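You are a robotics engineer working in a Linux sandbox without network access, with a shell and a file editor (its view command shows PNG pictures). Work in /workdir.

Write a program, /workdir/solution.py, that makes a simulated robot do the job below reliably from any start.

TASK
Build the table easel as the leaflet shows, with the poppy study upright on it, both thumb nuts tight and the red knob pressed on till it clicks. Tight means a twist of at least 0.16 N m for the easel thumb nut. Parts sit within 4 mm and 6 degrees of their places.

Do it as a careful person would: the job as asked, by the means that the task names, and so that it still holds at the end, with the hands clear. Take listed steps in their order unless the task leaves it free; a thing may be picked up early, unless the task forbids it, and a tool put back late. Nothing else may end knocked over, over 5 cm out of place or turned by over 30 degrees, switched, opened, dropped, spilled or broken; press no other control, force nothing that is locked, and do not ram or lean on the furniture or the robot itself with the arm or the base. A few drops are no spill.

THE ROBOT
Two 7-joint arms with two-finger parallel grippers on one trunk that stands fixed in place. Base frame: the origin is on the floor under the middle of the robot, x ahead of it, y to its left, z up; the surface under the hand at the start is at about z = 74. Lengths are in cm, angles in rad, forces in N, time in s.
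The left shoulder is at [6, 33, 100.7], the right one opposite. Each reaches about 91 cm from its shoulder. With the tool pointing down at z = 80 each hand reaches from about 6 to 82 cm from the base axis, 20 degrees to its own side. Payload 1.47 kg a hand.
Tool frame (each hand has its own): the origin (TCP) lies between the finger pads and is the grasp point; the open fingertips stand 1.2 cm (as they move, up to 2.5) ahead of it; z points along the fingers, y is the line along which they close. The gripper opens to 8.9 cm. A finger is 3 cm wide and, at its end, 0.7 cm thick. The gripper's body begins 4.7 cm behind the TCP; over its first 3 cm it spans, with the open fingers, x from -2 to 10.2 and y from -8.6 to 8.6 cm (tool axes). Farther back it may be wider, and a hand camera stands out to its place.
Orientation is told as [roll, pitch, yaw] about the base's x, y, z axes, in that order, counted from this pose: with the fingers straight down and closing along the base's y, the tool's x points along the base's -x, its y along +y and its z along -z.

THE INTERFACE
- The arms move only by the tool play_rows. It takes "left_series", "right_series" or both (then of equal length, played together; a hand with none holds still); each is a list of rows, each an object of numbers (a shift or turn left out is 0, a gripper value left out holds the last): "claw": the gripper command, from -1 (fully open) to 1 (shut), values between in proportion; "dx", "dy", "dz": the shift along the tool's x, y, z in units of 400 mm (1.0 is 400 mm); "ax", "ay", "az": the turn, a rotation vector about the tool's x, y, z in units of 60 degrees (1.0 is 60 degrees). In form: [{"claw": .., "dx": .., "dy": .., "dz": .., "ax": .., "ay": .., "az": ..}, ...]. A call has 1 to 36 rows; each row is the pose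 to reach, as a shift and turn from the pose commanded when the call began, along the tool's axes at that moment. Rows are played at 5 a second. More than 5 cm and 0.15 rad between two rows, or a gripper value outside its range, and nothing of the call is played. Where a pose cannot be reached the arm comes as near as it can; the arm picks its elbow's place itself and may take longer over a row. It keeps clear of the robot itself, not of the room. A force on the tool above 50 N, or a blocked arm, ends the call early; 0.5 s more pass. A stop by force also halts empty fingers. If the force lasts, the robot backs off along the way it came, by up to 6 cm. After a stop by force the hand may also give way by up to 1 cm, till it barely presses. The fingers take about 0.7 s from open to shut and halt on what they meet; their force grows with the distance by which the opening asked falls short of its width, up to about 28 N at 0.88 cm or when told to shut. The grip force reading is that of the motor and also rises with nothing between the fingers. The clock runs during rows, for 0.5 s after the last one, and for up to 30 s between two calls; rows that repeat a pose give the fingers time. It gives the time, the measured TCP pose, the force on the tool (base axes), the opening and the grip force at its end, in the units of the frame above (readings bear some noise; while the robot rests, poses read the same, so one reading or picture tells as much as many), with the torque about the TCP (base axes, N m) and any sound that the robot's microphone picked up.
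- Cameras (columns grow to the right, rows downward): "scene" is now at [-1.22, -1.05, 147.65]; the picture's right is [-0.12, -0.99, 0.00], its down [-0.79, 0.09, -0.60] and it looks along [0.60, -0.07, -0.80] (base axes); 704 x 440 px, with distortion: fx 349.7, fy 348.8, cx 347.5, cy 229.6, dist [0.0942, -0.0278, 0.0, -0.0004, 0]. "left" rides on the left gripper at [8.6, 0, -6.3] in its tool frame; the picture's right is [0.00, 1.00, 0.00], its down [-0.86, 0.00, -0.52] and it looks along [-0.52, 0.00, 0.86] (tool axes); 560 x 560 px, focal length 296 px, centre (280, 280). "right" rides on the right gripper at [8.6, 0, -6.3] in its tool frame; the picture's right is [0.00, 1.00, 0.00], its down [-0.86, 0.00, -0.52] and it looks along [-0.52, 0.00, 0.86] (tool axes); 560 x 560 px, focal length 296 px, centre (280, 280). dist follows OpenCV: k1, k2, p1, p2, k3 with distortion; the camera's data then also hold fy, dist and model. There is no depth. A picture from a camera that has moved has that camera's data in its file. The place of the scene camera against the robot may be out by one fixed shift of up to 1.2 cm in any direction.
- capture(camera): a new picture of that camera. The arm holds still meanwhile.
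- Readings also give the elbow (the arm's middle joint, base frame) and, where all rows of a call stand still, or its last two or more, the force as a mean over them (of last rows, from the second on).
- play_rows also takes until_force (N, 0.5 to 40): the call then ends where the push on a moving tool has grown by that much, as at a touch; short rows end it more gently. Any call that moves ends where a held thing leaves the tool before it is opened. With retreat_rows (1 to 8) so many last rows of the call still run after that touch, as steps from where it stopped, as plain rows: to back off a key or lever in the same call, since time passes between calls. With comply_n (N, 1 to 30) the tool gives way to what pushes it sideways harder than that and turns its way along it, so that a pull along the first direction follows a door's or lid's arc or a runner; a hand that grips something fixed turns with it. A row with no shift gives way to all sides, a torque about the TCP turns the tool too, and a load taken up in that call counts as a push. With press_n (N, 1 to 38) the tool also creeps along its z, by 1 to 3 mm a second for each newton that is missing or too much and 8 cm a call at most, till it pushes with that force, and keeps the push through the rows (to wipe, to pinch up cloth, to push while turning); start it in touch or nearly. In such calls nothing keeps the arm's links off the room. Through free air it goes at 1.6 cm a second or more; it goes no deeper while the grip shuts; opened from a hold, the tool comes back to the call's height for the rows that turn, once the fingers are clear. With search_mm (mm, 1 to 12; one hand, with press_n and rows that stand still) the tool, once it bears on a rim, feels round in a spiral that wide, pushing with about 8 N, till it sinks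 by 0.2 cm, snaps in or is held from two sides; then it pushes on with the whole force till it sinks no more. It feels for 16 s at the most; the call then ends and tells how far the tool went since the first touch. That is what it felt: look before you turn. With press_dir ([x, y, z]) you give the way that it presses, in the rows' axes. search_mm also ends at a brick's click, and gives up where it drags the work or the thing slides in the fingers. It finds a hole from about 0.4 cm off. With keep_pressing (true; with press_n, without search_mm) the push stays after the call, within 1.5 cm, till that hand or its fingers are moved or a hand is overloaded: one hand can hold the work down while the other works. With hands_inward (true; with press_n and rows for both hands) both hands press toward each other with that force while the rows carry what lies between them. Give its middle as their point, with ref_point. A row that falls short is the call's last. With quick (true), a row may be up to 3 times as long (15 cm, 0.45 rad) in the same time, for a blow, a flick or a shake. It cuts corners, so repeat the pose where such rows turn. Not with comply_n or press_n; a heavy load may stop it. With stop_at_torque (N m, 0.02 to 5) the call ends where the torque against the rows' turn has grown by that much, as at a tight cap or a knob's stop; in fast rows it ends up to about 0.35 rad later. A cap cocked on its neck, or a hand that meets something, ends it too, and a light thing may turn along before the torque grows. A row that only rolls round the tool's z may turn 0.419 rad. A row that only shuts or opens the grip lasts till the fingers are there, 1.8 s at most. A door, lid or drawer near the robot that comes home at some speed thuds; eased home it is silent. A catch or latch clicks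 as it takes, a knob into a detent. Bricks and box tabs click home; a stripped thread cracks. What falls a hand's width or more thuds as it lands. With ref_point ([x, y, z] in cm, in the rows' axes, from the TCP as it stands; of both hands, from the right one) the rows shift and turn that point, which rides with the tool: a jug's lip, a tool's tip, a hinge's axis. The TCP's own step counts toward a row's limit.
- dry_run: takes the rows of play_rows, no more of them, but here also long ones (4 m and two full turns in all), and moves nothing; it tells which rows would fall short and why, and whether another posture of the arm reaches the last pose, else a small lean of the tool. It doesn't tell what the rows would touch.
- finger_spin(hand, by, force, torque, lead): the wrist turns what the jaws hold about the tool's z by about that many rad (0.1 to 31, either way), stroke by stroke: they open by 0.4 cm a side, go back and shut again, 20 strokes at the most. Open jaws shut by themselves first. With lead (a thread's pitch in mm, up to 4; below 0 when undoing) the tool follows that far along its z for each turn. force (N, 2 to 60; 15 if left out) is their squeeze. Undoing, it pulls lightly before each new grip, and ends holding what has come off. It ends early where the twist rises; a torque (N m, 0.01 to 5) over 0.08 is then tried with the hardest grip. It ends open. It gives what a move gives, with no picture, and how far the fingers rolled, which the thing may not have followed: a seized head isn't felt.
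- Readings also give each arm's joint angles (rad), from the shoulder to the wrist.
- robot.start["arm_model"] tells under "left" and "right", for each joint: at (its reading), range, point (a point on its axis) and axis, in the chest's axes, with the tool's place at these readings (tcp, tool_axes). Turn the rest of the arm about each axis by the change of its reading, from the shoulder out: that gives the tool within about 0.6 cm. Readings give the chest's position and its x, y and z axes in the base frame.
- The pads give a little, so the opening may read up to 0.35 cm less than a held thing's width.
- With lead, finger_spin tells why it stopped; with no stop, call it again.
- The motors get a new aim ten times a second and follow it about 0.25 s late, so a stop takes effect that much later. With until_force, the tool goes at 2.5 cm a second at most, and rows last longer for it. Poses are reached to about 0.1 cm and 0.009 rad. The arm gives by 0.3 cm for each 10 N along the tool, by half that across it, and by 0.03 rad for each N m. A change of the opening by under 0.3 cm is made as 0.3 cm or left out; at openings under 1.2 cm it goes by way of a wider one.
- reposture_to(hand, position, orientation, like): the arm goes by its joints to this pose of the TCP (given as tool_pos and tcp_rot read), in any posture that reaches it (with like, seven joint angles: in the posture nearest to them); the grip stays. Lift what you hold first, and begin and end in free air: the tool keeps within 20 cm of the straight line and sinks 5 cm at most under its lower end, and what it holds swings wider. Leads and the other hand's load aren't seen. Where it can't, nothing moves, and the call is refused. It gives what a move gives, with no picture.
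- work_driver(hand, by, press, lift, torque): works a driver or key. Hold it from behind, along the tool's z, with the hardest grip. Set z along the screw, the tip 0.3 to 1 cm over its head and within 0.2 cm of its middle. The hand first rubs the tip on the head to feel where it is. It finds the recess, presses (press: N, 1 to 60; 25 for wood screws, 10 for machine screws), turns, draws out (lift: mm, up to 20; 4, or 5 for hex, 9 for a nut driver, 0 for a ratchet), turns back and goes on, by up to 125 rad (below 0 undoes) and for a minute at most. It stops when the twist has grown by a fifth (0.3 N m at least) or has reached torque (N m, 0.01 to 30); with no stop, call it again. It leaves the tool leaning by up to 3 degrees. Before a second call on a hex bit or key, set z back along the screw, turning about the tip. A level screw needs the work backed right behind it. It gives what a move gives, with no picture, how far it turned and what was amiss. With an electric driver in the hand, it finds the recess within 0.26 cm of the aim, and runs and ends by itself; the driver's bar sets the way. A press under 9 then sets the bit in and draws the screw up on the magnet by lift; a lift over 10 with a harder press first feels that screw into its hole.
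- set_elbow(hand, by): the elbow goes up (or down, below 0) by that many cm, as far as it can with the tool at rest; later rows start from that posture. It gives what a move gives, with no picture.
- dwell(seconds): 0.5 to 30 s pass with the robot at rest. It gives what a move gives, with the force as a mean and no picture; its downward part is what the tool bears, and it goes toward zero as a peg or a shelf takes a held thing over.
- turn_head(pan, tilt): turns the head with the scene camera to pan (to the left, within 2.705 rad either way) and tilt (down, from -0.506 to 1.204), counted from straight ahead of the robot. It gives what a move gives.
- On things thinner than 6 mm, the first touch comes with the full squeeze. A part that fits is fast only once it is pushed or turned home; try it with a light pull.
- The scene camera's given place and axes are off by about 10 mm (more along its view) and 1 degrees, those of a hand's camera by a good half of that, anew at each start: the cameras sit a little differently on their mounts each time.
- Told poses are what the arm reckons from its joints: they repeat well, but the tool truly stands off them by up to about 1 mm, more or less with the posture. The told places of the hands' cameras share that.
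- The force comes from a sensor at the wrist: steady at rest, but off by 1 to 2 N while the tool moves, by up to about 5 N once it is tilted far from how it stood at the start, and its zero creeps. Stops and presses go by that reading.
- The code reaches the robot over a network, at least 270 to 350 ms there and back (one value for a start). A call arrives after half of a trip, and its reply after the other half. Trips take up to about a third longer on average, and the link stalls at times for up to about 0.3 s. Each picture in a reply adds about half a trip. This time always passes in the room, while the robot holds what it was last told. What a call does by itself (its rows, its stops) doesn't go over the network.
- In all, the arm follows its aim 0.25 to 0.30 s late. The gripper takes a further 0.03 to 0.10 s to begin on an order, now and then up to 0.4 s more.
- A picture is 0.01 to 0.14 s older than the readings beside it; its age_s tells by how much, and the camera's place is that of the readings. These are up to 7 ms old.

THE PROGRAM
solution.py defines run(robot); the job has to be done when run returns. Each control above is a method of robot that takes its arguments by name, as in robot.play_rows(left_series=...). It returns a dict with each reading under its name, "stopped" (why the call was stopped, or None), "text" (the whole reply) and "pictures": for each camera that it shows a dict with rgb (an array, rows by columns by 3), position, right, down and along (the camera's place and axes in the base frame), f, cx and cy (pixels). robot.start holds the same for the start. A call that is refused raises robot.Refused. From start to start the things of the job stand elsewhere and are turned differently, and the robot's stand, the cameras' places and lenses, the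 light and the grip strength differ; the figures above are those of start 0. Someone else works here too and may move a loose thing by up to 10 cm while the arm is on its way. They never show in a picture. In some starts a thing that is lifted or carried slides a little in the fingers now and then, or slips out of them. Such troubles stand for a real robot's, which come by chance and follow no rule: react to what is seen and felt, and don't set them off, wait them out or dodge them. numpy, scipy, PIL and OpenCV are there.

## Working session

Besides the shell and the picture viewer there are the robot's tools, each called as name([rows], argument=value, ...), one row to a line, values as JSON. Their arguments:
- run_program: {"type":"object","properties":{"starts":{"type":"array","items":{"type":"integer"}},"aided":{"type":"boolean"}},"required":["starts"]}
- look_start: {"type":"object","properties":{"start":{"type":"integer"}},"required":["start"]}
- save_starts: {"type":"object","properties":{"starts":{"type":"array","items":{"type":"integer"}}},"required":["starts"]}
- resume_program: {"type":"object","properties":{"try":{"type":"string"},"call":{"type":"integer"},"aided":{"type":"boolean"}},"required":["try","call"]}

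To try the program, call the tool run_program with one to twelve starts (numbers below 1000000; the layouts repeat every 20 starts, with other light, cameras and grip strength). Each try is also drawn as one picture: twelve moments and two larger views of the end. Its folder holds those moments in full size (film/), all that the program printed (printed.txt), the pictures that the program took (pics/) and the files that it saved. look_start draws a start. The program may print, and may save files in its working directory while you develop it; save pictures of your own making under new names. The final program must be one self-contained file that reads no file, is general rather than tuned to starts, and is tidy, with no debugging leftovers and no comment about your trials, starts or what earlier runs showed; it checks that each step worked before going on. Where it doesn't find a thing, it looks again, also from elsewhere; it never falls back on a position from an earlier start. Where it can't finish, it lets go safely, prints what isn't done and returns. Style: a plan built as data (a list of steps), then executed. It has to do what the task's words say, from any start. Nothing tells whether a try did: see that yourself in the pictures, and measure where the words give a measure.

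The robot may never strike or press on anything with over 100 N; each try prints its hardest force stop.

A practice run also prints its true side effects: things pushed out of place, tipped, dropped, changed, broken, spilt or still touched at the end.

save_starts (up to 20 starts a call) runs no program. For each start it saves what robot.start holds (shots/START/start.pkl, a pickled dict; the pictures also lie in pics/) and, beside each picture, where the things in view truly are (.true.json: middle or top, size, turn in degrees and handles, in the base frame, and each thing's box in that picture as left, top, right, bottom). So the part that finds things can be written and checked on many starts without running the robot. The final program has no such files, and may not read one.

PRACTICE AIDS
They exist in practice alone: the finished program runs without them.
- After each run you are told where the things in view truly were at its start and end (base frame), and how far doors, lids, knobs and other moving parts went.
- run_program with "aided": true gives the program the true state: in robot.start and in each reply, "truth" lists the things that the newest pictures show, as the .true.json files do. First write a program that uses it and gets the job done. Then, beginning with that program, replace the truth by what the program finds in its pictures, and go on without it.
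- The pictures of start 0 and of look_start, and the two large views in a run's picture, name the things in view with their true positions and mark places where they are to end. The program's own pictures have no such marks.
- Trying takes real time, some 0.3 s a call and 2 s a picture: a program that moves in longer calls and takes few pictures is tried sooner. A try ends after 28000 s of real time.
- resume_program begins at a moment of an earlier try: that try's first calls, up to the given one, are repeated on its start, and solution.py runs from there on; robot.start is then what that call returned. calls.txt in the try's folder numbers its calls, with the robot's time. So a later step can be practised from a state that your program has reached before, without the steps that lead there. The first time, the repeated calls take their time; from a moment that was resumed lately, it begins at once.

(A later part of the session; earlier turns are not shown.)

```bash
cd /workdir; cat src/h_motion.py
```

```text
# ---------------------------------------------------------------------------- planning moves

@dataclass(eq=False)
class Stance:
    """How an arm meets a part: the tool's pose there, and its pose and posture on the approach."""
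    arm: Arm
    grip: Grip
    T: np.ndarray
    hover: np.ndarray
    q: np.ndarray
    cost: float
    tag: int = 0

    def sweep(self):
        """The room that the arm takes from the approach to the part."""
        linkage, way = self.arm.linkage, self.hover[:3, 3] - self.T[:3, 3]
        q = np.vstack([self.q, linkage.follow(self.q[None], self.T[None])[0]])
        hand = hand_boxes(self.grip.width + 2 * self.grip.play)
        return linkage.links(q) + hand.at(along(self.T, way, np.linspace(0, 1, 4)))


def seconds(q, other):
    """About how long an arm takes between two postures."""
    return abs(q - other).max(-1) / 0.75


class Mover:
    """Plans and makes the arms' moves through free air."""

    def __init__(self, robot, scene):
        self.scene = scene
        self.arms = [Arm(robot, "left"), Arm(robot, "right")]
        self.trunk = Boxes.of(((-12, -50, 60), (15, 50, 76)), ((-10, -9, 60), (6, 9, 160)), *(
            arm.linkage.shoulder + [(-8, -8, -27), (8, 8, 8)] for arm in self.arms))
        self.random = np.random.default_rng(1)

    def other(self, arm):
        return self.arms[arm is self.arms[0]]

    def obstacles(self, arm):
        return self.scene.room() + self.scene.boxes([arm.load])

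    def postures(self, arm, tools, obstacles, way=None):
        """The easiest clear posture for each tool pose, and its cost: infinite if there is none.
        With a way, the posture is that for the pose shifted by it, and must lead back."""
        best, costs = np.zeros((len(tools), 7)), np.full(len(tools), np.inf)
        if not len(tools):
            return best, costs
        linkage = arm.linkage
        index, q = linkage.solve(tools)
        cost = np.zeros(len(index))
        for share in (0, 0.5, 1) if len(index) and way is not None else [0] * bool(len(index)):
            if share:
                q, reached = linkage.follow(q, along(tools[index], way, [share])[:, 0], 5)
                cost[~reached] = np.inf
            room = linkage.gaps(q, obstacles)
            cost += np.where(room > 1, 0.05 * (3 - room), np.inf)
            cost += linkage.strain(q)[0] / (1 if way is None else 3)
        cost += 0.08 * seconds(q, arm.joints)
        for k in np.argsort(-cost):
            best[index[k]], costs[index[k]] = q[k], cost[k]
        return best, costs

    def stances(self, wishes, parts, way, things):
        """Stances for the wishes (arm, grip) on a part at any of its poses, coming from way and
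        clear of the things' boxes. Each is tagged with the index of its pose."""
        room = self.scene.room() + self.trunk
        shares = np.linspace(0, 1, int(np.linalg.norm(way) / 2.5) + 2)
        clear = {}
        for grip in {grip: None for _, grip in wishes}:
            hand = hand_boxes(grip.width + 2 * grip.play) + hand_boxes(grip.width)[:4]
            tools = np.reshape(parts, (-1, 4, 4)) @ grip.T
            tags = np.flatnonzero((tools[:, 2, 2] < 0.05) & (hand.gaps(tools, room, 0.2) > 0.05))
            gaps = hand.gaps(along(tools[tags], way, shares), things, 1.3).reshape(-1, len(shares))
            clear[grip] = [(tag, tools[tag], grip.cost + 1.5 * max(0.7 - gap.min(), 0))
                           for tag, gap in zip(tags, gaps) if gap.min() > 0.08 and gap[-1] > 0.6]
        found = []
        for arm in self.arms:
            options = [(grip, *entry) for who, grip in wishes if who is arm for entry in clear[grip]]
            q, costs = self.postures(arm, np.array([o[2] for o in options]),
                                     self.scene.room() + things, way)
            found += [Stance(arm, grip, T, pose(way) @ T, q[k], cost + costs[k], tag)
                      for k, (grip, tag, T, cost) in enumerate(options) if costs[k] < np.inf]
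        return sorted(found, key=lambda stance: stance.cost)

    def gaps(self, arm, q, obstacles):
        """Tool poses for the postures, and the least gap between arm and obstacles in each."""
        tools = arm.linkage.forward(q)[0]
        return tools, np.minimum(arm.hand().gaps(tools, obstacles + self.trunk, 3.5),
                                 arm.linkage.gaps(q, obstacles, 3.5))

    def passable(self, arm, a, b, obstacles):
        """Whether the joints can go straight from one posture to another. The gap to the
        obstacles may be small near the ends and must be wide between them."""
        tools, gaps = self.gaps(arm, np.linspace(a, b, int(abs(b - a).max() / 0.05) + 3), obstacles)
        gone = np.r_[0, np.cumsum(np.linalg.norm(np.diff(tools[:, :3, 3], axis=0), axis=1))]
        needed = np.minimum(gaps[0] + 0.15 * gone, gaps[-1] + 0.15 * (gone[-1] - gone))
        return (gaps > np.minimum(needed - np.clip(needed / 2, 0.05, 0.4), 3.2)).all()

    def raised(self, arm, q):
        """The posture, and the same with the hand higher up or drawn in."""
        T = arm.linkage.forward(q[None])[0][0]
        inward = unit((arm.linkage.shoulder - T[:3, 3]) * (1, 1, 0))
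        ways = [7 * Z, 15 * Z + 4 * inward, 24 * Z + 12 * inward, 4 * Z - 12 * T[:3, 2],
                8 * Z + 12 * inward, -5 * T[:3, 2], 10 * Z + 8 * X]
        goals = np.array([pose(way) @ T for way in ways])
        others, reached = arm.linkage.follow(np.tile(q, (len(goals), 1)), goals, 10)
        return np.vstack([q, others[reached]])

    def exposure(self, arm, q):
        """For each posture, how near the load is to being carried off the table top: 0 to 1."""
        kind = arm.load.kind
        x, _, z, _ = (arm.linkage.forward(q)[0] @ arm.load.local @ np.r_[kind.middle, 1]).T
        margin = x - self.scene.near_edge - 0.4 * kind.half.max() - 0.25 * (z - TABLE)
        return 1 / (1 + np.exp(margin / 2.5))

    def route(self, arm, q, obstacles):
        """The quickest clear list of postures that leads to q, or None. Loads stay over the
        table where they can."""
        linkage, random, n = arm.linkage, self.random, 90
        starts, ends = self.raised(arm, arm.joints), self.raised(arm, q)
        share = np.clip(random.uniform(-0.2, 1.2, (n, 1)) + random.normal(0, 0.3, (n, 7)), 0, 1)
        mixed = (1 - share) * random.choice(starts, n) + share * random.choice(ends, n)
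        mixed[:, 1] -= random.uniform(0, 0.7, n)
        mixed[:, 0] += random.normal(0, 0.2, n)
        nodes = np.vstack([starts[1:], ends[1:], np.clip(mixed, linkage.low, linkage.high)])
        nodes = np.vstack([arm.joints, q, nodes[self.gaps(arm, nodes, obstacles)[1] > 2.5]])
        costs = 1.2 + seconds(nodes[:, None], nodes) + 0.05 * abs(nodes[:, None] - nodes).sum(2)
        if arm.load:
            middles = (nodes[:, None] + nodes).reshape(-1, 7) / 2
            risk = self.exposure(arm, middles).reshape(costs.shape)
            costs *= 1 + 2 * risk + risk.diagonal() + risk.diagonal()[:, None]
        passable = functools.cache(lambda a, b: self.passable(arm, nodes[a], nodes[b], obstacles))
        for _ in range(400):
            lengths, onward = dijkstra(costs, indices=1, return_predecessors=True)
            if lengths[0] == np.inf:
                break
            route = [0]
            while route[-1] != 1:
                route.append(onward[route[-1]])
            closed = next((leg for leg in zip(route, route[1:]) if not passable(*leg)), None)
            if closed is None:
                return nodes[route[1:]]
            costs[closed] = costs[closed[::-1]] = np.inf
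        return None

    def go(self, arm, goal, q):
        """Swings the arm to a pose and posture; tells whether there was a clear way."""
        route = self.route(arm, q, self.obstacles(arm) + self.other(arm).boxes())
        for stop in [] if route is None else route:
            arm.swing(stop, goal if np.array_equal(stop, q) else None)
        return route is not None

    def travel(self, arm, goal, q, needed=Boxes(), opening=WIDE_OPEN):
        """Takes the tool to the goal in posture q. The other arm makes way unless it is engaged;
        needed is further room that it must not take up. An empty hand travels wide open, or with
        the given opening where it would not fit otherwise."""
        other = self.other(arm)
        self.withdraw(arm)
        fixed = self.obstacles(arm) + (other.boxes() if other.engaged else Boxes())
        if not arm.load and hand_boxes(WIDE_OPEN).at(goal).touch(fixed, 1.2):
            arm.set_fingers(min(opening, arm.opening))
        else:
            self.spread(arm)
        there = arm.linkage.links(q[None]) + arm.hand().at(goal)
        crowded = (there + needed).touch(other.boxes(), 2.5) and not other.engaged
        if crowded or not self.go(arm, goal, q):
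            if not other.engaged:
                self.retire(other, there + needed)
            if there.touch(other.boxes()) or not self.go(arm, goal, q):
                raise NoWay(f"there is no clear way for the {arm.side} arm")
        self.spread(arm)

    def attempt_travel(self, arm, goal, q):
        """Travels if there is a way, and tells whether there was."""
        try:
            self.travel(arm, goal, q)
            return True
        except NoWay as trouble:
            LOG("no way:", trouble)
            return False

    def spread(self, arm):
        """Opens an empty hand wide, out of its camera's way, where there is room."""
        obstacles = self.obstacles(arm) + self.other(arm).boxes()
        if not arm.load and not hand_boxes(WIDE_OPEN).at(arm.tool).touch(obstacles, 0.8):
            arm.set_fingers(WIDE_OPEN)

    def retire(self, arm, taken=Boxes(), first_try=True):
        """Takes an arm to its own side, out of the taken room; the other goes first if it bars
        the way."""
        self.withdraw(arm)
        spots = (32, 44, 108), (27, 58, 112), (15, 66, 116)
        for margin, (x, y, z) in itertools.product((2.5, 0.1), spots):
            spot = pose((x, np.sign(arm.linkage.shoulder[1]) * y, z), DOWN)
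            if gap(spot, arm.tool)[0] < 3 and not arm.boxes().touch(taken, margin):
                return
            obstacles = self.obstacles(arm) + self.other(arm).boxes() + taken.grown(margin - 1)
            tools = np.array([spot @ turn(Z, k * PI / 6) for k in range(12)])
            q, costs = self.postures(arm, tools, obstacles)
            costs[arm.hand().gaps(tools, obstacles) < 1] = np.inf
            best = np.argmin(costs + 0.3 * seconds(q, arm.joints))
            if costs[best] < np.inf and self.go(arm, tools[best], q[best]):
                return
        if not first_try or self.other(arm).engaged:
            raise NoWay(f"the {arm.side} arm cannot make way")
        self.retire(self.other(arm), first_try=False)
        self.withdraw(arm, 2.5)
        self.retire(arm, taken, False)

    def withdraw(self, arm, wanted=0.5):
        """Backs the hand out in a straight line, if it stands close to anything."""
        obstacles = self.obstacles(arm) + self.other(arm).boxes()
        now = arm.hand().at(arm.tool).clearance(obstacles).min()
        if now >= wanted:
            return
        back, inward = -arm.tool[:3, 2], unit((arm.linkage.shoulder - arm.tool[:3, 3]) * (1, 1, 0))
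        lengths, options = np.arange(1.0, 21.0), []
        for rank, way in enumerate(unit([back, Z, back + Z, back + 0.5 * inward, Z + inward, inward])):
            tools = along(arm.tool, way, lengths)
            q, reached = arm.linkage.follow(np.tile(arm.joints, (len(tools), 1)), tools, 8)
            gaps, links = arm.hand().gaps(tools, obstacles), arm.linkage.gaps(q, obstacles)
            worst = np.minimum.accumulate(np.where(reached, np.minimum(gaps, links), -9))
            merit = np.minimum(gaps, 2.2) + 8 * np.minimum(worst - min(now, 0.25), 0)
            options += zip(merit - 0.03 * lengths - 0.1 * rank, tools)
        arm.move(max(options, key=lambda option: option[0])[1], step=2.5)

    def crossed(self, arm, q, taken):
        """For each posture, whether the taken room lies between it and the arm's own side."""
        outward = -np.sign(arm.linkage.shoulder[1] * arm.linkage.axes[0, 2])
        swung = (q[:, None] - np.outer([0.15, 0.3, 0.5], [outward, 0.3, 0, 0, 0, 0, 0])).reshape(-1, 7)
        return self.gaps(arm, swung, taken)[1].reshape(-1, 3).min(1) < 2.5

    def viewpoint(self, arm, point, taken, flaw, reach=(15, 25), heights=(0.25, 1.15)):
        """A tool pose and posture from which the arm's camera sees a point, with the arm clear of
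        the taken room. flaw(tool) rates what the picture would lack."""
        n, random = 800, self.random
        bearing, height = random.uniform(-PI, PI, n), random.uniform(*heights, n)
        out = np.column_stack([np.cos(bearing) * np.cos(height), np.sin(bearing) * np.cos(height),
                               np.sin(height)])
        sight = unit(random.normal(size=(n, 3)) * 0.12 - out)
        right = unit(np.cross(random.normal(size=(n, 3)) * 0.8 - Z, sight))
        cameras = np.tile(SAME, (n, 1, 1))
        cameras[:, :3] = np.stack([right, np.cross(sight, right), sight,
                                   point + out * random.uniform(*reach, (n, 1))], 2)
        tools = np.vstack([[arm.tool], cameras @ inv(CAMERA)])
        obstacles = self.obstacles(arm) + taken
        hand = arm.hand() + hand_boxes(1.5)[:8]
        clear = (hand.gaps(tools, obstacles + self.trunk, 2.5) > 2.2) & (tools[:, 2, 2] < 0.1)
        here = clear[0] and not arm.linkage.links(arm.joints[None]).touch(obstacles, 1.5)
        tools = tools[1:][clear[1:]][:250]
        q, costs = self.postures(arm, tools, obstacles + taken.grown(1.5))
        costs += 0.3 + 0.05 * seconds(q, arm.joints) + 3 * self.crossed(arm, q, taken)
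        costs += 2 * ((q[:, 5] < -1.1) & (tools[:, 2, 2] > -0.2))    # the robot shuns this posture
        options = [(costs[k] + flaw(tools[k]), tools[k], q[k])
                   for k in np.argsort(costs)[:30] if costs[k] < np.inf]
        options += [(flaw(arm.tool), arm.tool, None)] * bool(here)
        LOG("viewpoints", len(tools), len(options), np.sort([o[0] for o in options])[:3])
        return [option[1:] for option in sorted(options, key=lambda option: option[0])]

    def take_viewpoint(self, arm, *arguments, **options):
        """Goes to the best viewpoint that there is a way to; tells whether there was any."""
        return any(q is None or self.attempt_travel(arm, tool, q)
                   for tool, q in self.viewpoint(arm, *arguments, **options)[:6])
```

```bash
cd /workdir; cat src/i_handle.py; cat mk.py dev.py devrun.py logger.py | head -120
```

```text
# ---------------------------------------------------------------------------- handling parts

class Handler(Mover):
    """Finds loose parts, takes them up and sets them down."""
    ABOVE = pose(0.35 * Z)    # a part is planned to be set down so much higher than it will be
    work_room = Boxes()       # where parts are better not set down

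    def look(self, *arms):
        return [arm.capture(self.other(arm)) for arm in arms]

    def overview(self, arm, spots):
        """Pictures from above; each spot is the camera's position and the hand's yaw and lean."""
        views = []
        for position, yaw, lean in spots:
            T = pose(axes=DOWN) @ turn(Z, yaw) @ turn(Y, lean)
            tools = np.array([shift(*(position - (T @ CAMERA)[:3, 3]))
                              @ T @ turn(Z, slack) for slack in (0, 0.4, -0.4)])
            q, costs = self.postures(arm, tools, self.obstacles(arm))
            costs[arm.hand(WIDE_OPEN).gaps(tools, self.obstacles(arm)) < 2] = np.inf
            best = np.argmin(costs + (0, 1, 1))
            if costs[best] < np.inf and self.attempt_travel(arm, tools[best], q[best]):
                views += self.look(arm)
        return views

    def survey(self, aside=0.0):
        """Pictures of the whole table from both hands."""
        views = []
        for arm, y, side in zip(self.arms, (14, -30), (1, -1)):
            views += self.overview(arm, [((31, y + aside, 116), 0, 0.25),
                                         ((44, y - aside, 116), side * PI / 2, 0.25),
                                         ((60, y + aside, 116), PI, 0.54)])
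        return views

    def views_round(self, point):
        """Pictures of a place on the table from three sides, by an empty hand."""
        arm = min(self.arms, key=lambda arm: 100 * bool(arm.load)
                  + np.linalg.norm(point + 4 * Y - arm.linkage.shoulder))
        tall = any(np.linalg.norm((t.T[:3, 3] - point)[:2]) < 25 for t in self.scene.riders())
        height, out = 41 if tall else 32, (point - arm.linkage.shoulder) * (1, 1, 0)
        middle = arm.linkage.shoulder * (1, 1, 0) + unit(out) * np.clip(np.linalg.norm(out), 32, 58)
        bearing, spots = -np.arctan2(out[1], out[0]), []
        for swing, lean in ((PI, 0.54), (PI / 2, 0.3), (-PI / 2, 0.3)):
            side = (pose(axes=DOWN) @ turn(Z, bearing + swing))[:3, 0]
            spots.append((middle + (TABLE + height) * Z + side * (0.54 - lean) * height,
                          bearing + swing, lean))
        return self.overview(arm, spots)

    def take_stock(self):
        """Calibrates the cameras and finds everything, looking again for what is missing."""
        scene, views = self.scene, []
        for aside in (0, 9, -9):
            views += self.survey(aside)
            if not scene.base.guess and scene.calibrate(views):
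                for arm in self.arms[::-1]:
                    x, y = scene.base.T[:2, 3]
                    views += self.overview(arm, [((min(x - 3, 62), y, 106), PI, 0.54)])
                scene.calibrate(views)
            if scene.base.guess:
                scene.chart_table(views)
                scene.take_stock(views, anyhow=aside < 0)
                scene.refine(views)
                scene.chart_table(views)
            LOG("missing", [t.kind.name for t in scene.things if not t.guess])
            if len(scene.known()) == len(scene.things):
                return
        raise Trouble("not found: " + ", ".join(t.kind.name for t in scene.things if not t.guess))

    def relocate(self, thing, near):
        """Looks for a thing that is not where it was thought to be, and checks the others too."""
        scene, views = self.scene, self.look(*self.arms)
        for more, least in ((lambda: self.views_round(near), 0.67), (self.survey, 0.6),
                            (lambda: self.survey(9), 0.5)):
            views += more()
            if scene.find(thing, views, True, least):
                LOG("found again:", thing.kind.name, thing.T[:3, 3], thing.T[2, :3], thing.level)
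                return scene.review(views, [thing])
        raise Trouble(f"the {thing.kind.name} cannot be found")

    # ---- taking up

    def wishes(self, kind, below=np.inf):
        """The pairs of arm and grip for a kind of part, with their costs, up to some cost."""
        return {(arm, grip): grip.cost
                for arm in self.arms for grip in kind.grips if grip.cost < below}

    def picks(self, thing, wishes, gone=()):
        """Stances for taking a thing where it is, if some others were gone. Those that have been
        tried on it in vain cost more."""
        parts = [thing.T @ T for T in thing.kind.turns]
        found = self.stances(wishes, parts, thing.exit, self.scene.boxes([thing, *gone]))
        for stance, tried in itertools.product(found, thing.tried):
            alike = (abs(stance.T - tried.T) < (0.2, 0.2, 0.2, 1)).all()
            stance.cost += alike and stance.arm is tried.arm
        return sorted(found, key=lambda stance: stance.cost)

    def grasp(self, thing, stance):
        """Closes the hand on a thing. If a look shows it elsewhere, it is only found again."""
        arm, grip = stance.arm, stance.grip
        opening = grip.width + 2 * grip.play
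        LOG("grasp", thing.kind.name, arm.side, (list(thing.kind.grips) + thing.makeshifts + [grip]).index(grip), round(stance.cost, 2), stance.T[:3, 3])
        thing.tried.append(stance)
        self.travel(arm, stance.hover, stance.q, stance.sweep(), opening)
        least = 0.55 if thing.carrier else max(0.78 - 0.17 * thing.misses["unclear"], 0.44)
        if not self.scene.confirms(self.look(arm), thing, least) and not thing.carrier:
            before = thing.T
            self.relocate(thing, before[:3, 3])
            thing.misses["unclear"] += 1 if thing.kind.like(before, thing.T, 1, 0.3) else 0.35
            return False
        part = thing.T @ thing.kind.turns[stance.tag]
        if thing.kind.axis is not None:
            part = pose(part[:3, 3], aligned(stance.T @ inv(grip.T), part, thing.kind.axis))
        goal = part @ grip.T
        LOG("off by", gap(goal, stance.T))
        if (gap(goal, stance.T) > np.array([1.0, 0.2])).any():
            return False
        way = stance.hover[:3, 3] - stance.T[:3, 3]
        sides = hand_boxes(opening + 2).at(along(goal, way, [0.35, 0.6]))
        near = 1 if sides.touch(self.scene.boxes([thing]), 0.5) or not thing.level else 0.6
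        arm.move(pose(near * way) @ goal, opening=opening)
        arm.move(goal, step=0.5, until_force=5)
        if gap(goal, arm.tool)[0] < 0.3 and self.still_there(arm, thing):
            if grip.dip:
                arm.move(goal @ shift(0, 0, grip.dip), step=0.07, until_force=2)
            arm.set_fingers(0)
            if -0.5 < arm.opening - grip.width < 0.3:
                thing.set(inv(arm.tool) @ part, arm, shift(0, 0, finger_reach(grip.width) - 0.7))
                arm.load, arm.grip, arm.clicked = thing, grip, False
                return True
            arm.set_fingers(opening)
        LOG("missed")
        arm.move(pose(way) @ goal)
        if not thing.carrier:
            self.scene.find(thing, self.views_round(thing.T[:3, 3]), True, 0.6)
        return False

    def still_there(self, arm, thing):
        """Whether a last look from between the open fingers leaves no doubt about the thing."""
        seen, nudge = self.scene.sightings(thing, self.look(arm)), Guess(cm=0.1, rad=0.01)
        seen[0].chain = seen[0].chain + [nudge]
        fit(seen, [nudge])
        LOG("still there", len(seen[0]), support(seen), SHOW([seen[0].view], seen))
        return len(seen[0]) < 40 or support(seen) > 0.45

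    def take(self, thing, stance):
        """Grasps and lifts a thing, and sees how it sits in the fingers."""
        arm, way = stance.arm, thing.exit
        if not self.grasp(thing, stance):
            return False
        arm.move(pose(unit(way)) @ arm.aim, pose(way) @ arm.aim)
        self.check_load(arm)
        return True

    def check_load(self, arm, *others, earlier=()):
        """Measures the held thing anew, with any things that it is to meet; gives the sightings
        of those."""
        if not arm.holds():
            raise Trouble(f"the {arm.load.kind.name} is no longer in the fingers")
        views = self.look(arm, self.other(arm)) if others else self.look(arm)
        places = [thing.T for thing in others]
        _, *seen = self.scene.measure(views, [arm.load, *others], earlier)
        guess = arm.load.guess
        LOG("in hand", to_twist(inv(guess.nominal) @ guess.T))
        if (gap(guess.nominal, guess.T) > np.array([0.25, 0.04])).any():
            guess.settle((1, 0, 1, 0, 1, 0))
        for thing, sightings, T in zip(others, seen, places):
            if gap(T, thing.T)[0] > 1.5 or in_view(sightings) and support(sightings) < 0.45:
                raise Trouble(f"the {thing.kind.name} is not where it was")
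        return sum(seen, [])

    # ---- setting down

    def held(self, arm):
        """The grip that the hand has on its load, as last seen."""
        return Grip(inv(arm.load.local), arm.grip.width, 0, arm.grip.play)

    def let_go(self, arm):
        arm.load, arm.engaged = None, False
        arm.set_fingers(min(arm.grip.width + 2 * arm.grip.play, WIDE_OPEN))
        self.withdraw(arm, 1.5)

    def set_down(self, arm, stance):
        """Carries the load to a stance over the table and leaves it there."""
        thing = arm.load
        self.travel(arm, stance.hover, stance.q, stance.sweep())
        part = inv(self.ABOVE) @ stance.T @ inv(stance.grip.T)
        self.check_load(arm)
        goal = part @ inv(thing.local)
        arm.move(pose(0.7 * thing.LIFT) @ goal)
        if not arm.move(pose(0.8 * Z) @ goal, step=0.5, until_force=5):
            raise Trouble(f"something is in the way of the {thing.kind.name}")
        arm.move(pose(-0.3 * Z) @ goal, step=0.12, until_force=2.5)
        thing.set(part)
        thing.misses.clear()
        thing.tried.clear()
        self.let_go(arm)

    def spots(self, thing, keep_out, rest):
        """Free places for a thing in holders and on the table, the likeliest to serve first."""
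        scene, kind = self.scene, thing.kind
        x, y = np.mgrid[scene.near_edge + 3:78:3, -51:40:3].reshape(2, -1)
        points = np.column_stack([x, y, np.full(len(x), TABLE)])
        reach = np.min([np.linalg.norm((points - arm.linkage.shoulder)[:, :2], axis=1)
                        for arm in self.arms], 0)
        cost = (0.03 * np.linalg.norm(points - thing.T[:3, 3], axis=1) + ((reach - 46) / 14) ** 2
                + 2 * np.exp((scene.near_edge - x) / 7))
        yaws = [0] if kind.stands_round(rest) else np.arange(12) * PI / 6
        places = np.array([pose(p) @ turn(Z, yaw) for p in points for yaw in yaws])
        poses, body = places @ rest, kind.shape.body
        gaps = np.minimum(body.gaps(poses, scene.boxes([thing])), body.gaps(poses, keep_out) + 1.0)
        a, b, _ = abs(body.at(rest).corners()).max((0, 1)) + 2
        floor = np.mgrid[-a:a:int(2 * a) * 1j, -b:b:int(2 * b) * 1j, 0:1].reshape(3, -1)
        cells = Chart.cells((places[:, :3, :3] @ floor + places[:, :3, 3:]).transpose(0, 2, 1))
        cells = np.clip(cells, 0, np.array(Chart.SIZE) - 1)
        free = scene.bare[cells[..., 0], cells[..., 1]].all(1) & (gaps > 1.3)
        cost = np.repeat(cost, len(yaws)) + 0.5 * (3 - gaps) + self.random.uniform(0, 0.6, len(poses))
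        order = np.argsort(cost + 3 * (body.gaps(poses, self.work_room) < 0))
        return scene.free_slots(thing) + list(poses[order[free[order]]])

    def putting(self, thing, nows, laters, keep_out):
        """A stance, if there is one, for setting a thing down with one of the wishes in nows, such
        that one of those in laters can take it up again. If none of nows can set it down the
        usual way up, it is laid on a side from which another grip can."""
        kind, turns, things = thing.kind, thing.kind.turns, self.scene.boxes([thing])
        size, rests = 24 if len(turns) < 8 else 4, kind.rests[:1]
        if not kind.suited(nows, rests[0]):
            laters = kind.suited(self.wishes(kind), rests[0])
            rests = [rest for rest in kind.rests if kind.suited(nows, rest) and kind.suited(laters, rest)]
        for rest in rests:
            spots = self.spots(thing, keep_out, rest)
            for first in range(0, min(len(spots), 16 * size), size):
                parts = np.array([T @ spin for T in spots[first:first + size] for spin in turns])
                puts, again = self.stances(nows, self.ABOVE @ parts, thing.LIFT, things), {}
                for s in self.stances(laters, parts, thing.LIFT, things)[::-1] if puts else []:
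                    again[s.tag // len(turns)] = s.cost + laters[s.arm, s.grip]
                options = [(s.cost + nows[s.arm, s.grip] + again[s.tag // len(turns)], s)
                           for s in puts if s.tag // len(turns) in again]
                if options:
                    return min(options, key=lambda option: option[0])[1]
        return None

    def hand_over(self, arm, wanted):
        """Passes the load to the other hand, in the air and in one of the wanted grips; tells
        whether there was a way to."""
        thing, taker, obstacles = arm.load, self.other(arm), self.obstacles(arm)
        holder = hand_boxes(arm.opening + 2 * arm.grip.play).at(along(SAME, -Z, (0, 3)))
        parts = [pose((40, 0, 116), R) @ pose(-thing.kind.middle)
                 for R in Rotation.from_quat(self.random.normal(size=(80, 4))).as_matrix()]
        tools, options = parts @ inv(thing.local), []
        q, costs = self.postures(arm, tools, obstacles)
        costs[arm.hand().gaps(tools, obstacles + self.trunk) < 3] = np.inf
        wanted = [grip for who, grip in wanted if who is taker and not taker.load]
        for grip, (tag, spin) in itertools.product(wanted, enumerate(thing.kind.turns)):
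            sweep = hand_boxes(grip.width + 2 * grip.play).at(spin @ along(grip.T, -grip.T[:3, 2], (0, 3, 7)))
            if len(options) < 300 and not sweep.at(thing.local).touch(holder, 0.3):
                goals = parts @ spin @ grip.T
                hovers = goals @ shift(0, 0, -7)
                postures, total = self.postures(taker, hovers, obstacles)
                total += costs + grip.cost
                total[sweep.gaps(parts, obstacles + self.trunk) < 2] = np.inf
                options += [(k, Stance(taker, grip, goals[k], hovers[k], postures[k], total[k], tag))
                            for k in np.flatnonzero(total < np.inf)]
        for k, stance in sorted(options, key=lambda option: option[1].cost)[:60]:
            links = arm.linkage.links(q[k][None]), taker.linkage.links(stance.q[None])
            if stance.sweep().touch(links[0], 2.5) or links[1].touch(holder.at(tools[k]), 2.5):
                continue
            LOG("hand over", thing.kind.name)
            with contextlib.suppress(NoWay):
                arm.engaged = False
                self.travel(arm, tools[k], q[k])
                arm.engaged = True
                if not self.grasp(thing, stance):
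                    break
                self.let_go(arm)
                return True
        arm.engaged = False
        return False

    def set_aside(self, arm, laters, keep_out=Boxes()):
        """Sets the load down where one of the wishes in laters, or else any, can take it again.
        If this hand cannot, the other one does."""
        thing = arm.load
        for holder in (arm, self.other(arm)):
            if holder is arm or self.hand_over(arm, self.wishes(thing.kind, SPARE)):
                for wishes in (laters, self.wishes(thing.kind)):
                    stance = self.putting(thing, {(holder, self.held(holder)): 0}, wishes, keep_out)
                    if stance:
                        return self.set_down(holder, stance)
        raise Trouble(f"the {thing.kind.name} can be neither set down nor handed over")

    def regrip(self, arm, wanted):
        """Brings the load nearer to being held in one of the wanted ways."""
        kind = arm.load.kind
        stance = self.putting(arm.load, {(arm, self.held(arm)): 0}, wanted, Boxes())
        if stance:
            self.set_down(arm, stance)
        elif not (self.hand_over(arm, wanted) or self.hand_over(arm, self.wishes(kind, SPARE))):
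            self.set_aside(arm, wanted)

    def take_up(self, thing, laters, keep_out=Boxes(), waiting=()):
        """Takes up a loose thing, best in a grip that can set it down for one of the wishes in
        laters, and gives the arm. Loose parts that hem it in go first, but not those that are
        themselves waiting for it."""
        waiting = [thing, *waiting]
        for _ in range(5):
            usual = [grip for grip in thing.kind.grips if thing.level or not grip.dip]
            wishes = list(itertools.product(self.arms, usual + thing.makeshifts))
            picks = {(s.arm, s.grip): s for s in self.picks(thing, wishes)[::-1]}
            if not picks:
                hemmed = self.picks(thing, wishes, set(self.scene.movable()) - set(waiting))
                if not hemmed:
                    thing.misses["hemmed in"] += 1
                    raise Trouble(f"no hand can get at the {thing.kind.name}")
                self.clear(hemmed[0].sweep().grown(1.2), waiting)
                continue
            nows = {wish: s.cost for wish, s in sorted(picks.items(), key=lambda p: p[1].cost)[:8]}
            put = self.putting(thing, nows, laters, keep_out)
            pick = picks[(put.arm, put.grip) if put else next(iter(nows))]
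            if self.take(thing, pick):
                return pick.arm
        raise Trouble(f"the {thing.kind.name} could not be taken up")

    def shift_thing(self, thing, keep_out, waiting=()):
        """Moves a loose part out of some room, to where it is easy to take up again."""
        laters = self.wishes(thing.kind, 0.5)
        self.set_aside(self.take_up(thing, laters, keep_out, waiting), laters, keep_out)

    def empty_hand(self, arm):
        if arm.load:
            self.set_aside(arm, self.wishes(arm.load.kind, 0.5))

    def clear(self, boxes, waiting=()):
        """Moves the loose parts that lie within the boxes to places outside them."""
        for thing in self.scene.movable():
            if thing not in waiting and thing.shape.hull.at(thing.T).touch(boxes):
                LOG("clearing", thing.kind.name)
                self.shift_thing(thing, boxes.grown(0.5), waiting)


"""mk.py [until] [resume state]: writes the development solution.py"""
import sys, dev
until=sys.argv[1] if len(sys.argv)>1 else ''; res=sys.argv[2] if len(sys.argv)>2 else ''
extra=open(sys.argv[3]).read() if len(sys.argv)>3 else ''
open('/workdir/solution.py','w').write(dev.source()+open('logger.py').read()+open('devrun.py').read()+f'UNTIL={until!r}\nRESUME={res and "/workdir/"+res!r}\n'+extra)
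"""development helpers (not part of the solution)"""
import glob,pickle,json,sys,os,time
import numpy as np, cv2
from geo import load, loadpic
def source(parts=None):
    return ''.join(open(f).read() for f in sorted(glob.glob('/workdir/src/[a-y]_*.py')) if parts is None or os.path.basename(f)[0] in parts)
def overlay(sightings,scale=2,crop=None,view=None,gamma=0.8):
    v=view or sightings[0].view
    im=cv2.resize(v.rgb[:,:,::-1],None,fx=scale,fy=scale,interpolation=cv2.INTER_CUBIC); im=(255*(im/255.)**gamma).astype(np.uint8).copy()
    allp=[]
    for s in sightings:
        if s.view is not v or not len(s): continue
        px,n,_=s.linearise([]); allp.append(px)
        for p,m,t in zip(px,s.miss,s.trust):
            c=(0,255,0) if abs(m)<1.2 and t>0.3 else (0,0,255)
            cv2.circle(im,tuple(np.round(((p+.5)*scale-.5)*16).astype(int)),14,c,-1,cv2.LINE_AA,4)
    if crop is True and allp:
        a=np.vstack(allp); lo=np.maximum(a.min(0)-15,0); hi=a.max(0)+15; crop=(lo[0],hi[0],lo[1],hi[1])
    if crop is not None and crop is not True:
        x0,x1,y0,y1=[int(k*scale) for k in crop]; im=im[y0:y1,x0:x1]
    return im
def tile(ims,out,width=2000,labels=None):
    rows=[];cur=[];w=0
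    for k,i in enumerate(ims):
        if labels is not None:
            i=i.copy(); cv2.putText(i,str(labels[k]),(3,14),0,0.5,(0,0,0),3); cv2.putText(i,str(labels[k]),(3,14),0,0.5,(0,255,255),1)
        if cur and w+i.shape[1]>width: rows.append(cur);cur=[];w=0
        cur.append(i);w+=i.shape[1]+3
    rows.append(cur); R=[]
    for r in rows:
        h=max(i.shape[0] for i in r); R.append(np.hstack([np.pad(i,((0,h-i.shape[0]+3),(0,3),(0,0))) for i in r]))
    w=max(r.shape[1] for r in R); cv2.imwrite(out,np.vstack([np.pad(r,((0,0),(0,w-r.shape[1]),(0,0))) for r in R]))
np.set_printoptions(precision=3,suppress=True,linewidth=200)
def log(d):
    f=open(d+'/log.pkl','rb'); o=[]
    while 1:
        try: o.append(pickle.load(f))
        except (EOFError,pickle.UnpicklingError): break
    files=sorted((g for g in glob.glob(d+'/pics/*.png') if int(os.path.basename(g).split('_')[0])>0),key=lambda g:int(os.path.basename(g).split('_')[0]))
    caps=[e for e in o if e[1]=='capture' and isinstance(e[3],dict)]
    for e,g in zip(caps,files[-len(caps):]): e[3]['file']=g
    return o
def picture(d,entry):
    n,name,k,o=entry; side=k['camera']; assert side in o['file']; p=dict(o['pictures'][side]); p['rgb']=cv2.imread(o['file'])[:,:,::-1].copy(); return p
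# development harness, appended to the sources by mk.py
import pickle, time, traceback, os
_F = open("dbg.txt", "w"); _ROBOT = [None]; _N = [0]
def _fmt(x):
    if isinstance(x, np.ndarray): return np.array2string(x, precision=3, suppress_small=True, max_line_width=300).replace("\n", "")
    if isinstance(x, (float, np.floating)): return f"{x:.3f}"
    if isinstance(x, (tuple, list)): return "[" + " ".join(map(_fmt, x)) + "]"
    return str(x)
def LOG(*a):
    r = _ROBOT[0]; _F.write(f"{r.n:4d} {r.t:6.1f} " + " ".join(map(_fmt, a)) + "\n"); _F.flush()
def SHOW(views, sightings):
    _N[0] += 1
    out = []
    for v in views:
        out.append((v.call, [(s.linearise([])[0].astype('f4'), s.miss.astype('f4'), s.trust.astype('f4')) for s in sightings if s.view is v and len(s)]))
    with open("show.pkl", "ab") as f: pickle.dump((_N[0], out), f)
    return f"#{_N[0]}"
_capture = Arm.capture
def _cap(self, other):
    if _ROBOT[0].t > 2700: raise Impasse("dev time limit")
    v = _capture(self, other); v.call = _ROBOT[0].n; return v
Arm.capture = _cap
def save_state(b, name):
    sc = b.scene; ref = lambda c: None if c is None else ('base' if c is sc.base else c.side)
    st = dict(things=[(ref(t.carrier), None if t.guess is None else (t.guess.T, t.guess.nominal), t.offset, t.seat) for t in sc.things],
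              top=sc.top, bare=sc.bare, edge=sc.near_edge, site=b.site, built={k: sc.things.index(t) for k, t in b.built.items()},
              mounts=[a.mount.T for a in b.arms], model={**{k: _START[k] for k in ("arm_model", "chest position", "chest axes")}},
              pos=[_ROBOT[0].last[s + "_tool_pos"] for s in ("left", "right")], call=_ROBOT[0].n)
    pickle.dump(st, open(f"state_{name.replace(' ', '_')}.pkl", "wb")); LOG("STATE", name)
def load_state(b, st):
    sc = b.scene
    for t, (c, g, o, seat) in zip(sc.things, st["things"]):
        t.carrier = sc.base if c == 'base' else None; t.offset = o; t.seat = seat
        if g is not None: t.guess = Guess(g[1]); t.guess.T = g[0]
    sc.top, sc.bare, sc.near_edge, b.site = st["top"], st["bare"], st["edge"], st["site"]
    sc.rate_cells()
    b.built = {k: sc.things[i] for k, i in st["built"].items()}
    for a, T in zip(b.arms, st["mounts"]): a.mount.T = T if abs(T[:3, 3]).max() > 5 else CAMERA @ T
def run(robot):
    global _START
    robot = _ROBOT[0] = Logged(robot); st = None
    if RESUME:
        st = pickle.load(open(RESUME, "rb")); robot.start = {**st["model"], **robot.start}; robot.n = st["call"]
        robot.start["pictures"] = {s: dict(position=[0, 0, 0], right=X, down=Y, along=Z) for s in ("left", "right")}
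    _START = robot.start
    b = Builder(robot); done = None
    try:
        if st: load_state(b, st)
        else: b.take_stock(); save_state(b, "stock")
        for step in PLAN:
            if step.name in b.built: continue
            LOG("==== STEP", step.name)
            b.do(step); done = step.name; save_state(b, step.name)
            if step.name == UNTIL: break
    except (Trouble, Impasse) as e:
        LOG("GAVE UP", traceback.format_exc()); print("trouble:", e)
    except Exception as e:
        LOG("CRASH", traceback.format_exc()); print("crash:", repr(e))
    if not UNTIL:
        try: b.stand_down()
        except Exception as e: LOG("CRASH", traceback.format_exc()); print("crash:", repr(e))
    print("done up to", done, "t", robot.t, "wall", round(time.time() - robot.t0))
import pickle, time, os
class Logged:
    """development only: records every call"""
    def __init__(s, robot):
        s.r = robot; s.start = robot.start; s.Refused = robot.Refused; s.n = 0; s.t = robot.start.get("time_s", 0); s.t0 = time.time()
        s.last = robot.start; s.f = open("log.pkl", "wb"); s.put("start", {}, robot.start)
    def put(s, name, k, o):
        if isinstance(o, dict):
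            o = dict(o); o["pictures"] = {c: {a: b for a, b in p.items() if a != "rgb"} for c, p in (o.get("pictures") or {}).items()}
```

```bash
cd /workdir; cat > final.py <<'E'
"""writes the final solution: the sources without the development log lines"""
import re, sys, ast, dev
def text():
    s=''.join(l for l in dev.source().splitlines(True) if not l.strip().startswith('LOG('))
    s=s.replace("        except NoWay as trouble:\n","        except NoWay:\n")
    s=s.replace("        except Trouble as trouble:\n            way =","        except Trouble:\n            way =")
    assert 'LOG(' not in s and 'SHOW(' not in s
    return s
if __name__=='__main__':
    s=text(); ast.parse(s); open(sys.argv[1] if len(sys.argv)>1 else 'v/final.py','w').write(s)
    for n,l in enumerate(s.splitlines(),1):
        if len(l)>100: print(n,len(l),l)
    print(len(s.splitlines()),'lines')
E
python3 final.py; python3 -m pyflakes v/final.py 2>&1 | head; python3 -m pylint --version 2>&1 | head -1; cat v/fk.out; cat ed.py
```

```text
97 101     """The axes of T, turned just enough to share one of their own directions with the other pose."""
459 101         sample = sample[::1 + len(sample) // 600] if len(sample) else coarse[::3, ::3].reshape(-1, 3)
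756 103         half = np.zeros(a.shape) + [[6.5, 8.5, 6.0], [6.0, 8.5, 5.0], [5.0, 5.5, 3.5], [4.6, 6.0, 4.2]]
788 103         """Makes a call; tells whether it was taken. One that was broken off may have moved the arm."""
899 102     shape = Shape().block((-0.8, -0.8, 0), (0.8, 0.8, 17.3)).rod(0.27, 17.3, 19.7, ends=(False, True))
940 102     return shape.solid((-10, -2.55, 1.3), (10, -2.05, 2.2)).solid((-10, -1.25, 1.3), (10, -0.75, 2.2))
960 102     return Shape().rod(1.0, 0, 0.3).ring(0 * Z, -Z, 0.34, hole=True).ring(0.3 * Z, Z, 0.34, hole=True)
1003 110     shape.hull = Boxes.of(((-21.2, 0, 0), (21.2, 2, 31))).at(slope) + Boxes.of(((-21.2, 0, 0), (21.2, 15, 1)))
1089 103                                    (side, -side), 2 * half, {0: 0, 0.45: 1, -0.45: 1, 0.8: 2, -0.8: 2},
1090 103                                    SPARE + 2.2 + abs(share) + dip, 0.35 + 0.15 * (self.half.max() > 3),
1178 102         grips([(0, 0, 2.3)], -Z, (X,), 4.4, CUPS) + grips([(0, 0, 2.0)], Z, (X,), 4.4, LEANS, SPARE)),
1181 102         grips([(0, 0, 2.6)], -Z, (X,), 3.6, CUPS) + grips([(0, 0, 2.2)], Z, (X,), 3.6, LEANS, SPARE)),
1220 104             shown = view.shows(colour) * (clear if alike is None else view.clear_of(view.robot + alike))
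1284 105         cells = np.rint((points @ axes.transpose(0, 2, 1) + middles[:, None] - self.ORIGIN) / self.SCALE)
1305 101             turns = Rotation.from_rotvec(random.normal(size=middles.shape) * size * 1.5 * kind.swing)
1309 106             axes[better], middles[better], score[better] = tried[0][better], tried[1][better], new[better]
1363 102             self.guess.doubt((0.1 * wide, 0.07, 0.08 * wide), (0.012, 0.021 * wide - 0.009, 0.012), 0)
1543 102                              (0.002, 0.002, min(wide * 0.5 / size.max(), 0.2))), rest, likeness, True)
1555 102         cloud = Cloud(views, kind.colour, self.boxes([thing]).grown(0.3), alike.grown(0.3), self.odds)
1742 101             options = [(grip, *entry) for who, grip in wishes if who is arm for entry in clear[grip]]
1881 103         for rank, way in enumerate(unit([back, Z, back + Z, back + 0.5 * inward, Z + inward, inward])):
1893 103         swung = (q[:, None] - np.outer([0.15, 0.3, 0.5], [outward, 0.3, 0, 0, 0, 0, 0])).reshape(-1, 7)
2135 102         cost = np.repeat(cost, len(yaws)) + 0.5 * (3 - gaps) + self.random.uniform(0, 0.6, len(poses))
2147 106             rests = [rest for rest in kind.rests if kind.suited(nows, rest) and kind.suited(laters, rest)]
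2173 110             sweep = hand_boxes(grip.width + 2 * grip.play).at(spin @ along(grip.T, -grip.T[:3, 2], (0, 3, 7)))
2180 101                 options += [(k, Stance(taker, grip, goals[k], hovers[k], postures[k], total[k], tag))
2352 102         self.arm.move(self.at(self.depth(), line), self.at(depth, line), step=step, until_force=force)
2363 103                 self.push(depth, force, step, pose(radius * moved(turn(self.way, angle), side)) @ line)
2406 104                 via = (start + goal) / 2 if dx is None else start + (dx, dy, turned * (goal - start)[2])
2423 105         best = costs.reshape(len(goals), -1).argmin(1) + np.arange(len(goals)) * len(costs) // len(goals)
2444 101         """Moves the parts that would be much harder to take up once the easel stands beside them."""
2449 109                 now, then = (min((s.cost for s in self.stances(self.wishes(kind), parts, thing.exit, boxes)),
2450 104                                  default=HOPELESS) for boxes in (stages[0][1], dict(stages)[kind.name]))
2460 105         while promise.min() < 100 and len(tried) < (4 if min(tried, default=[99])[0] < HOPELESS else 14):
2630 105                 keep = (abs(local[:, :2]).max(1) < 0.85 * local[:, 2]) & ~(fixed + hands).hide(edge, eye)
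2631 106                 pull = unit(np.cross(tangents, edge - eye)) * 500 / np.linalg.norm(local, axis=1)[:, None]
2652 105             return 40 * self.blindness([(holder, arm.opening), (tool, WIDE_OPEN)], subjects, points, way)
2892 lines
python3.13: No module named pyflakes
python3.13: No module named pylint
def sub(f,a,b,n=1):
    f='/workdir/src/'+f if '/' not in f else f
    s=open(f).read(); assert s.count(a)>=1,(f,a); assert n!=1 or s.count(a)==1,('ambiguous',f,a); open(f,'w').write(s.replace(a,b))
def between(f,a,b,new):
    """replaces from the start of a up to (not including) b"""
    f='/workdir/src/'+f if '/' not in f else f
    s=open(f).read(); i=s.index(a); j=s.index(b,i+1) if b else len(s); open(f,'w').write(s[:i]+new+s[j:])
```

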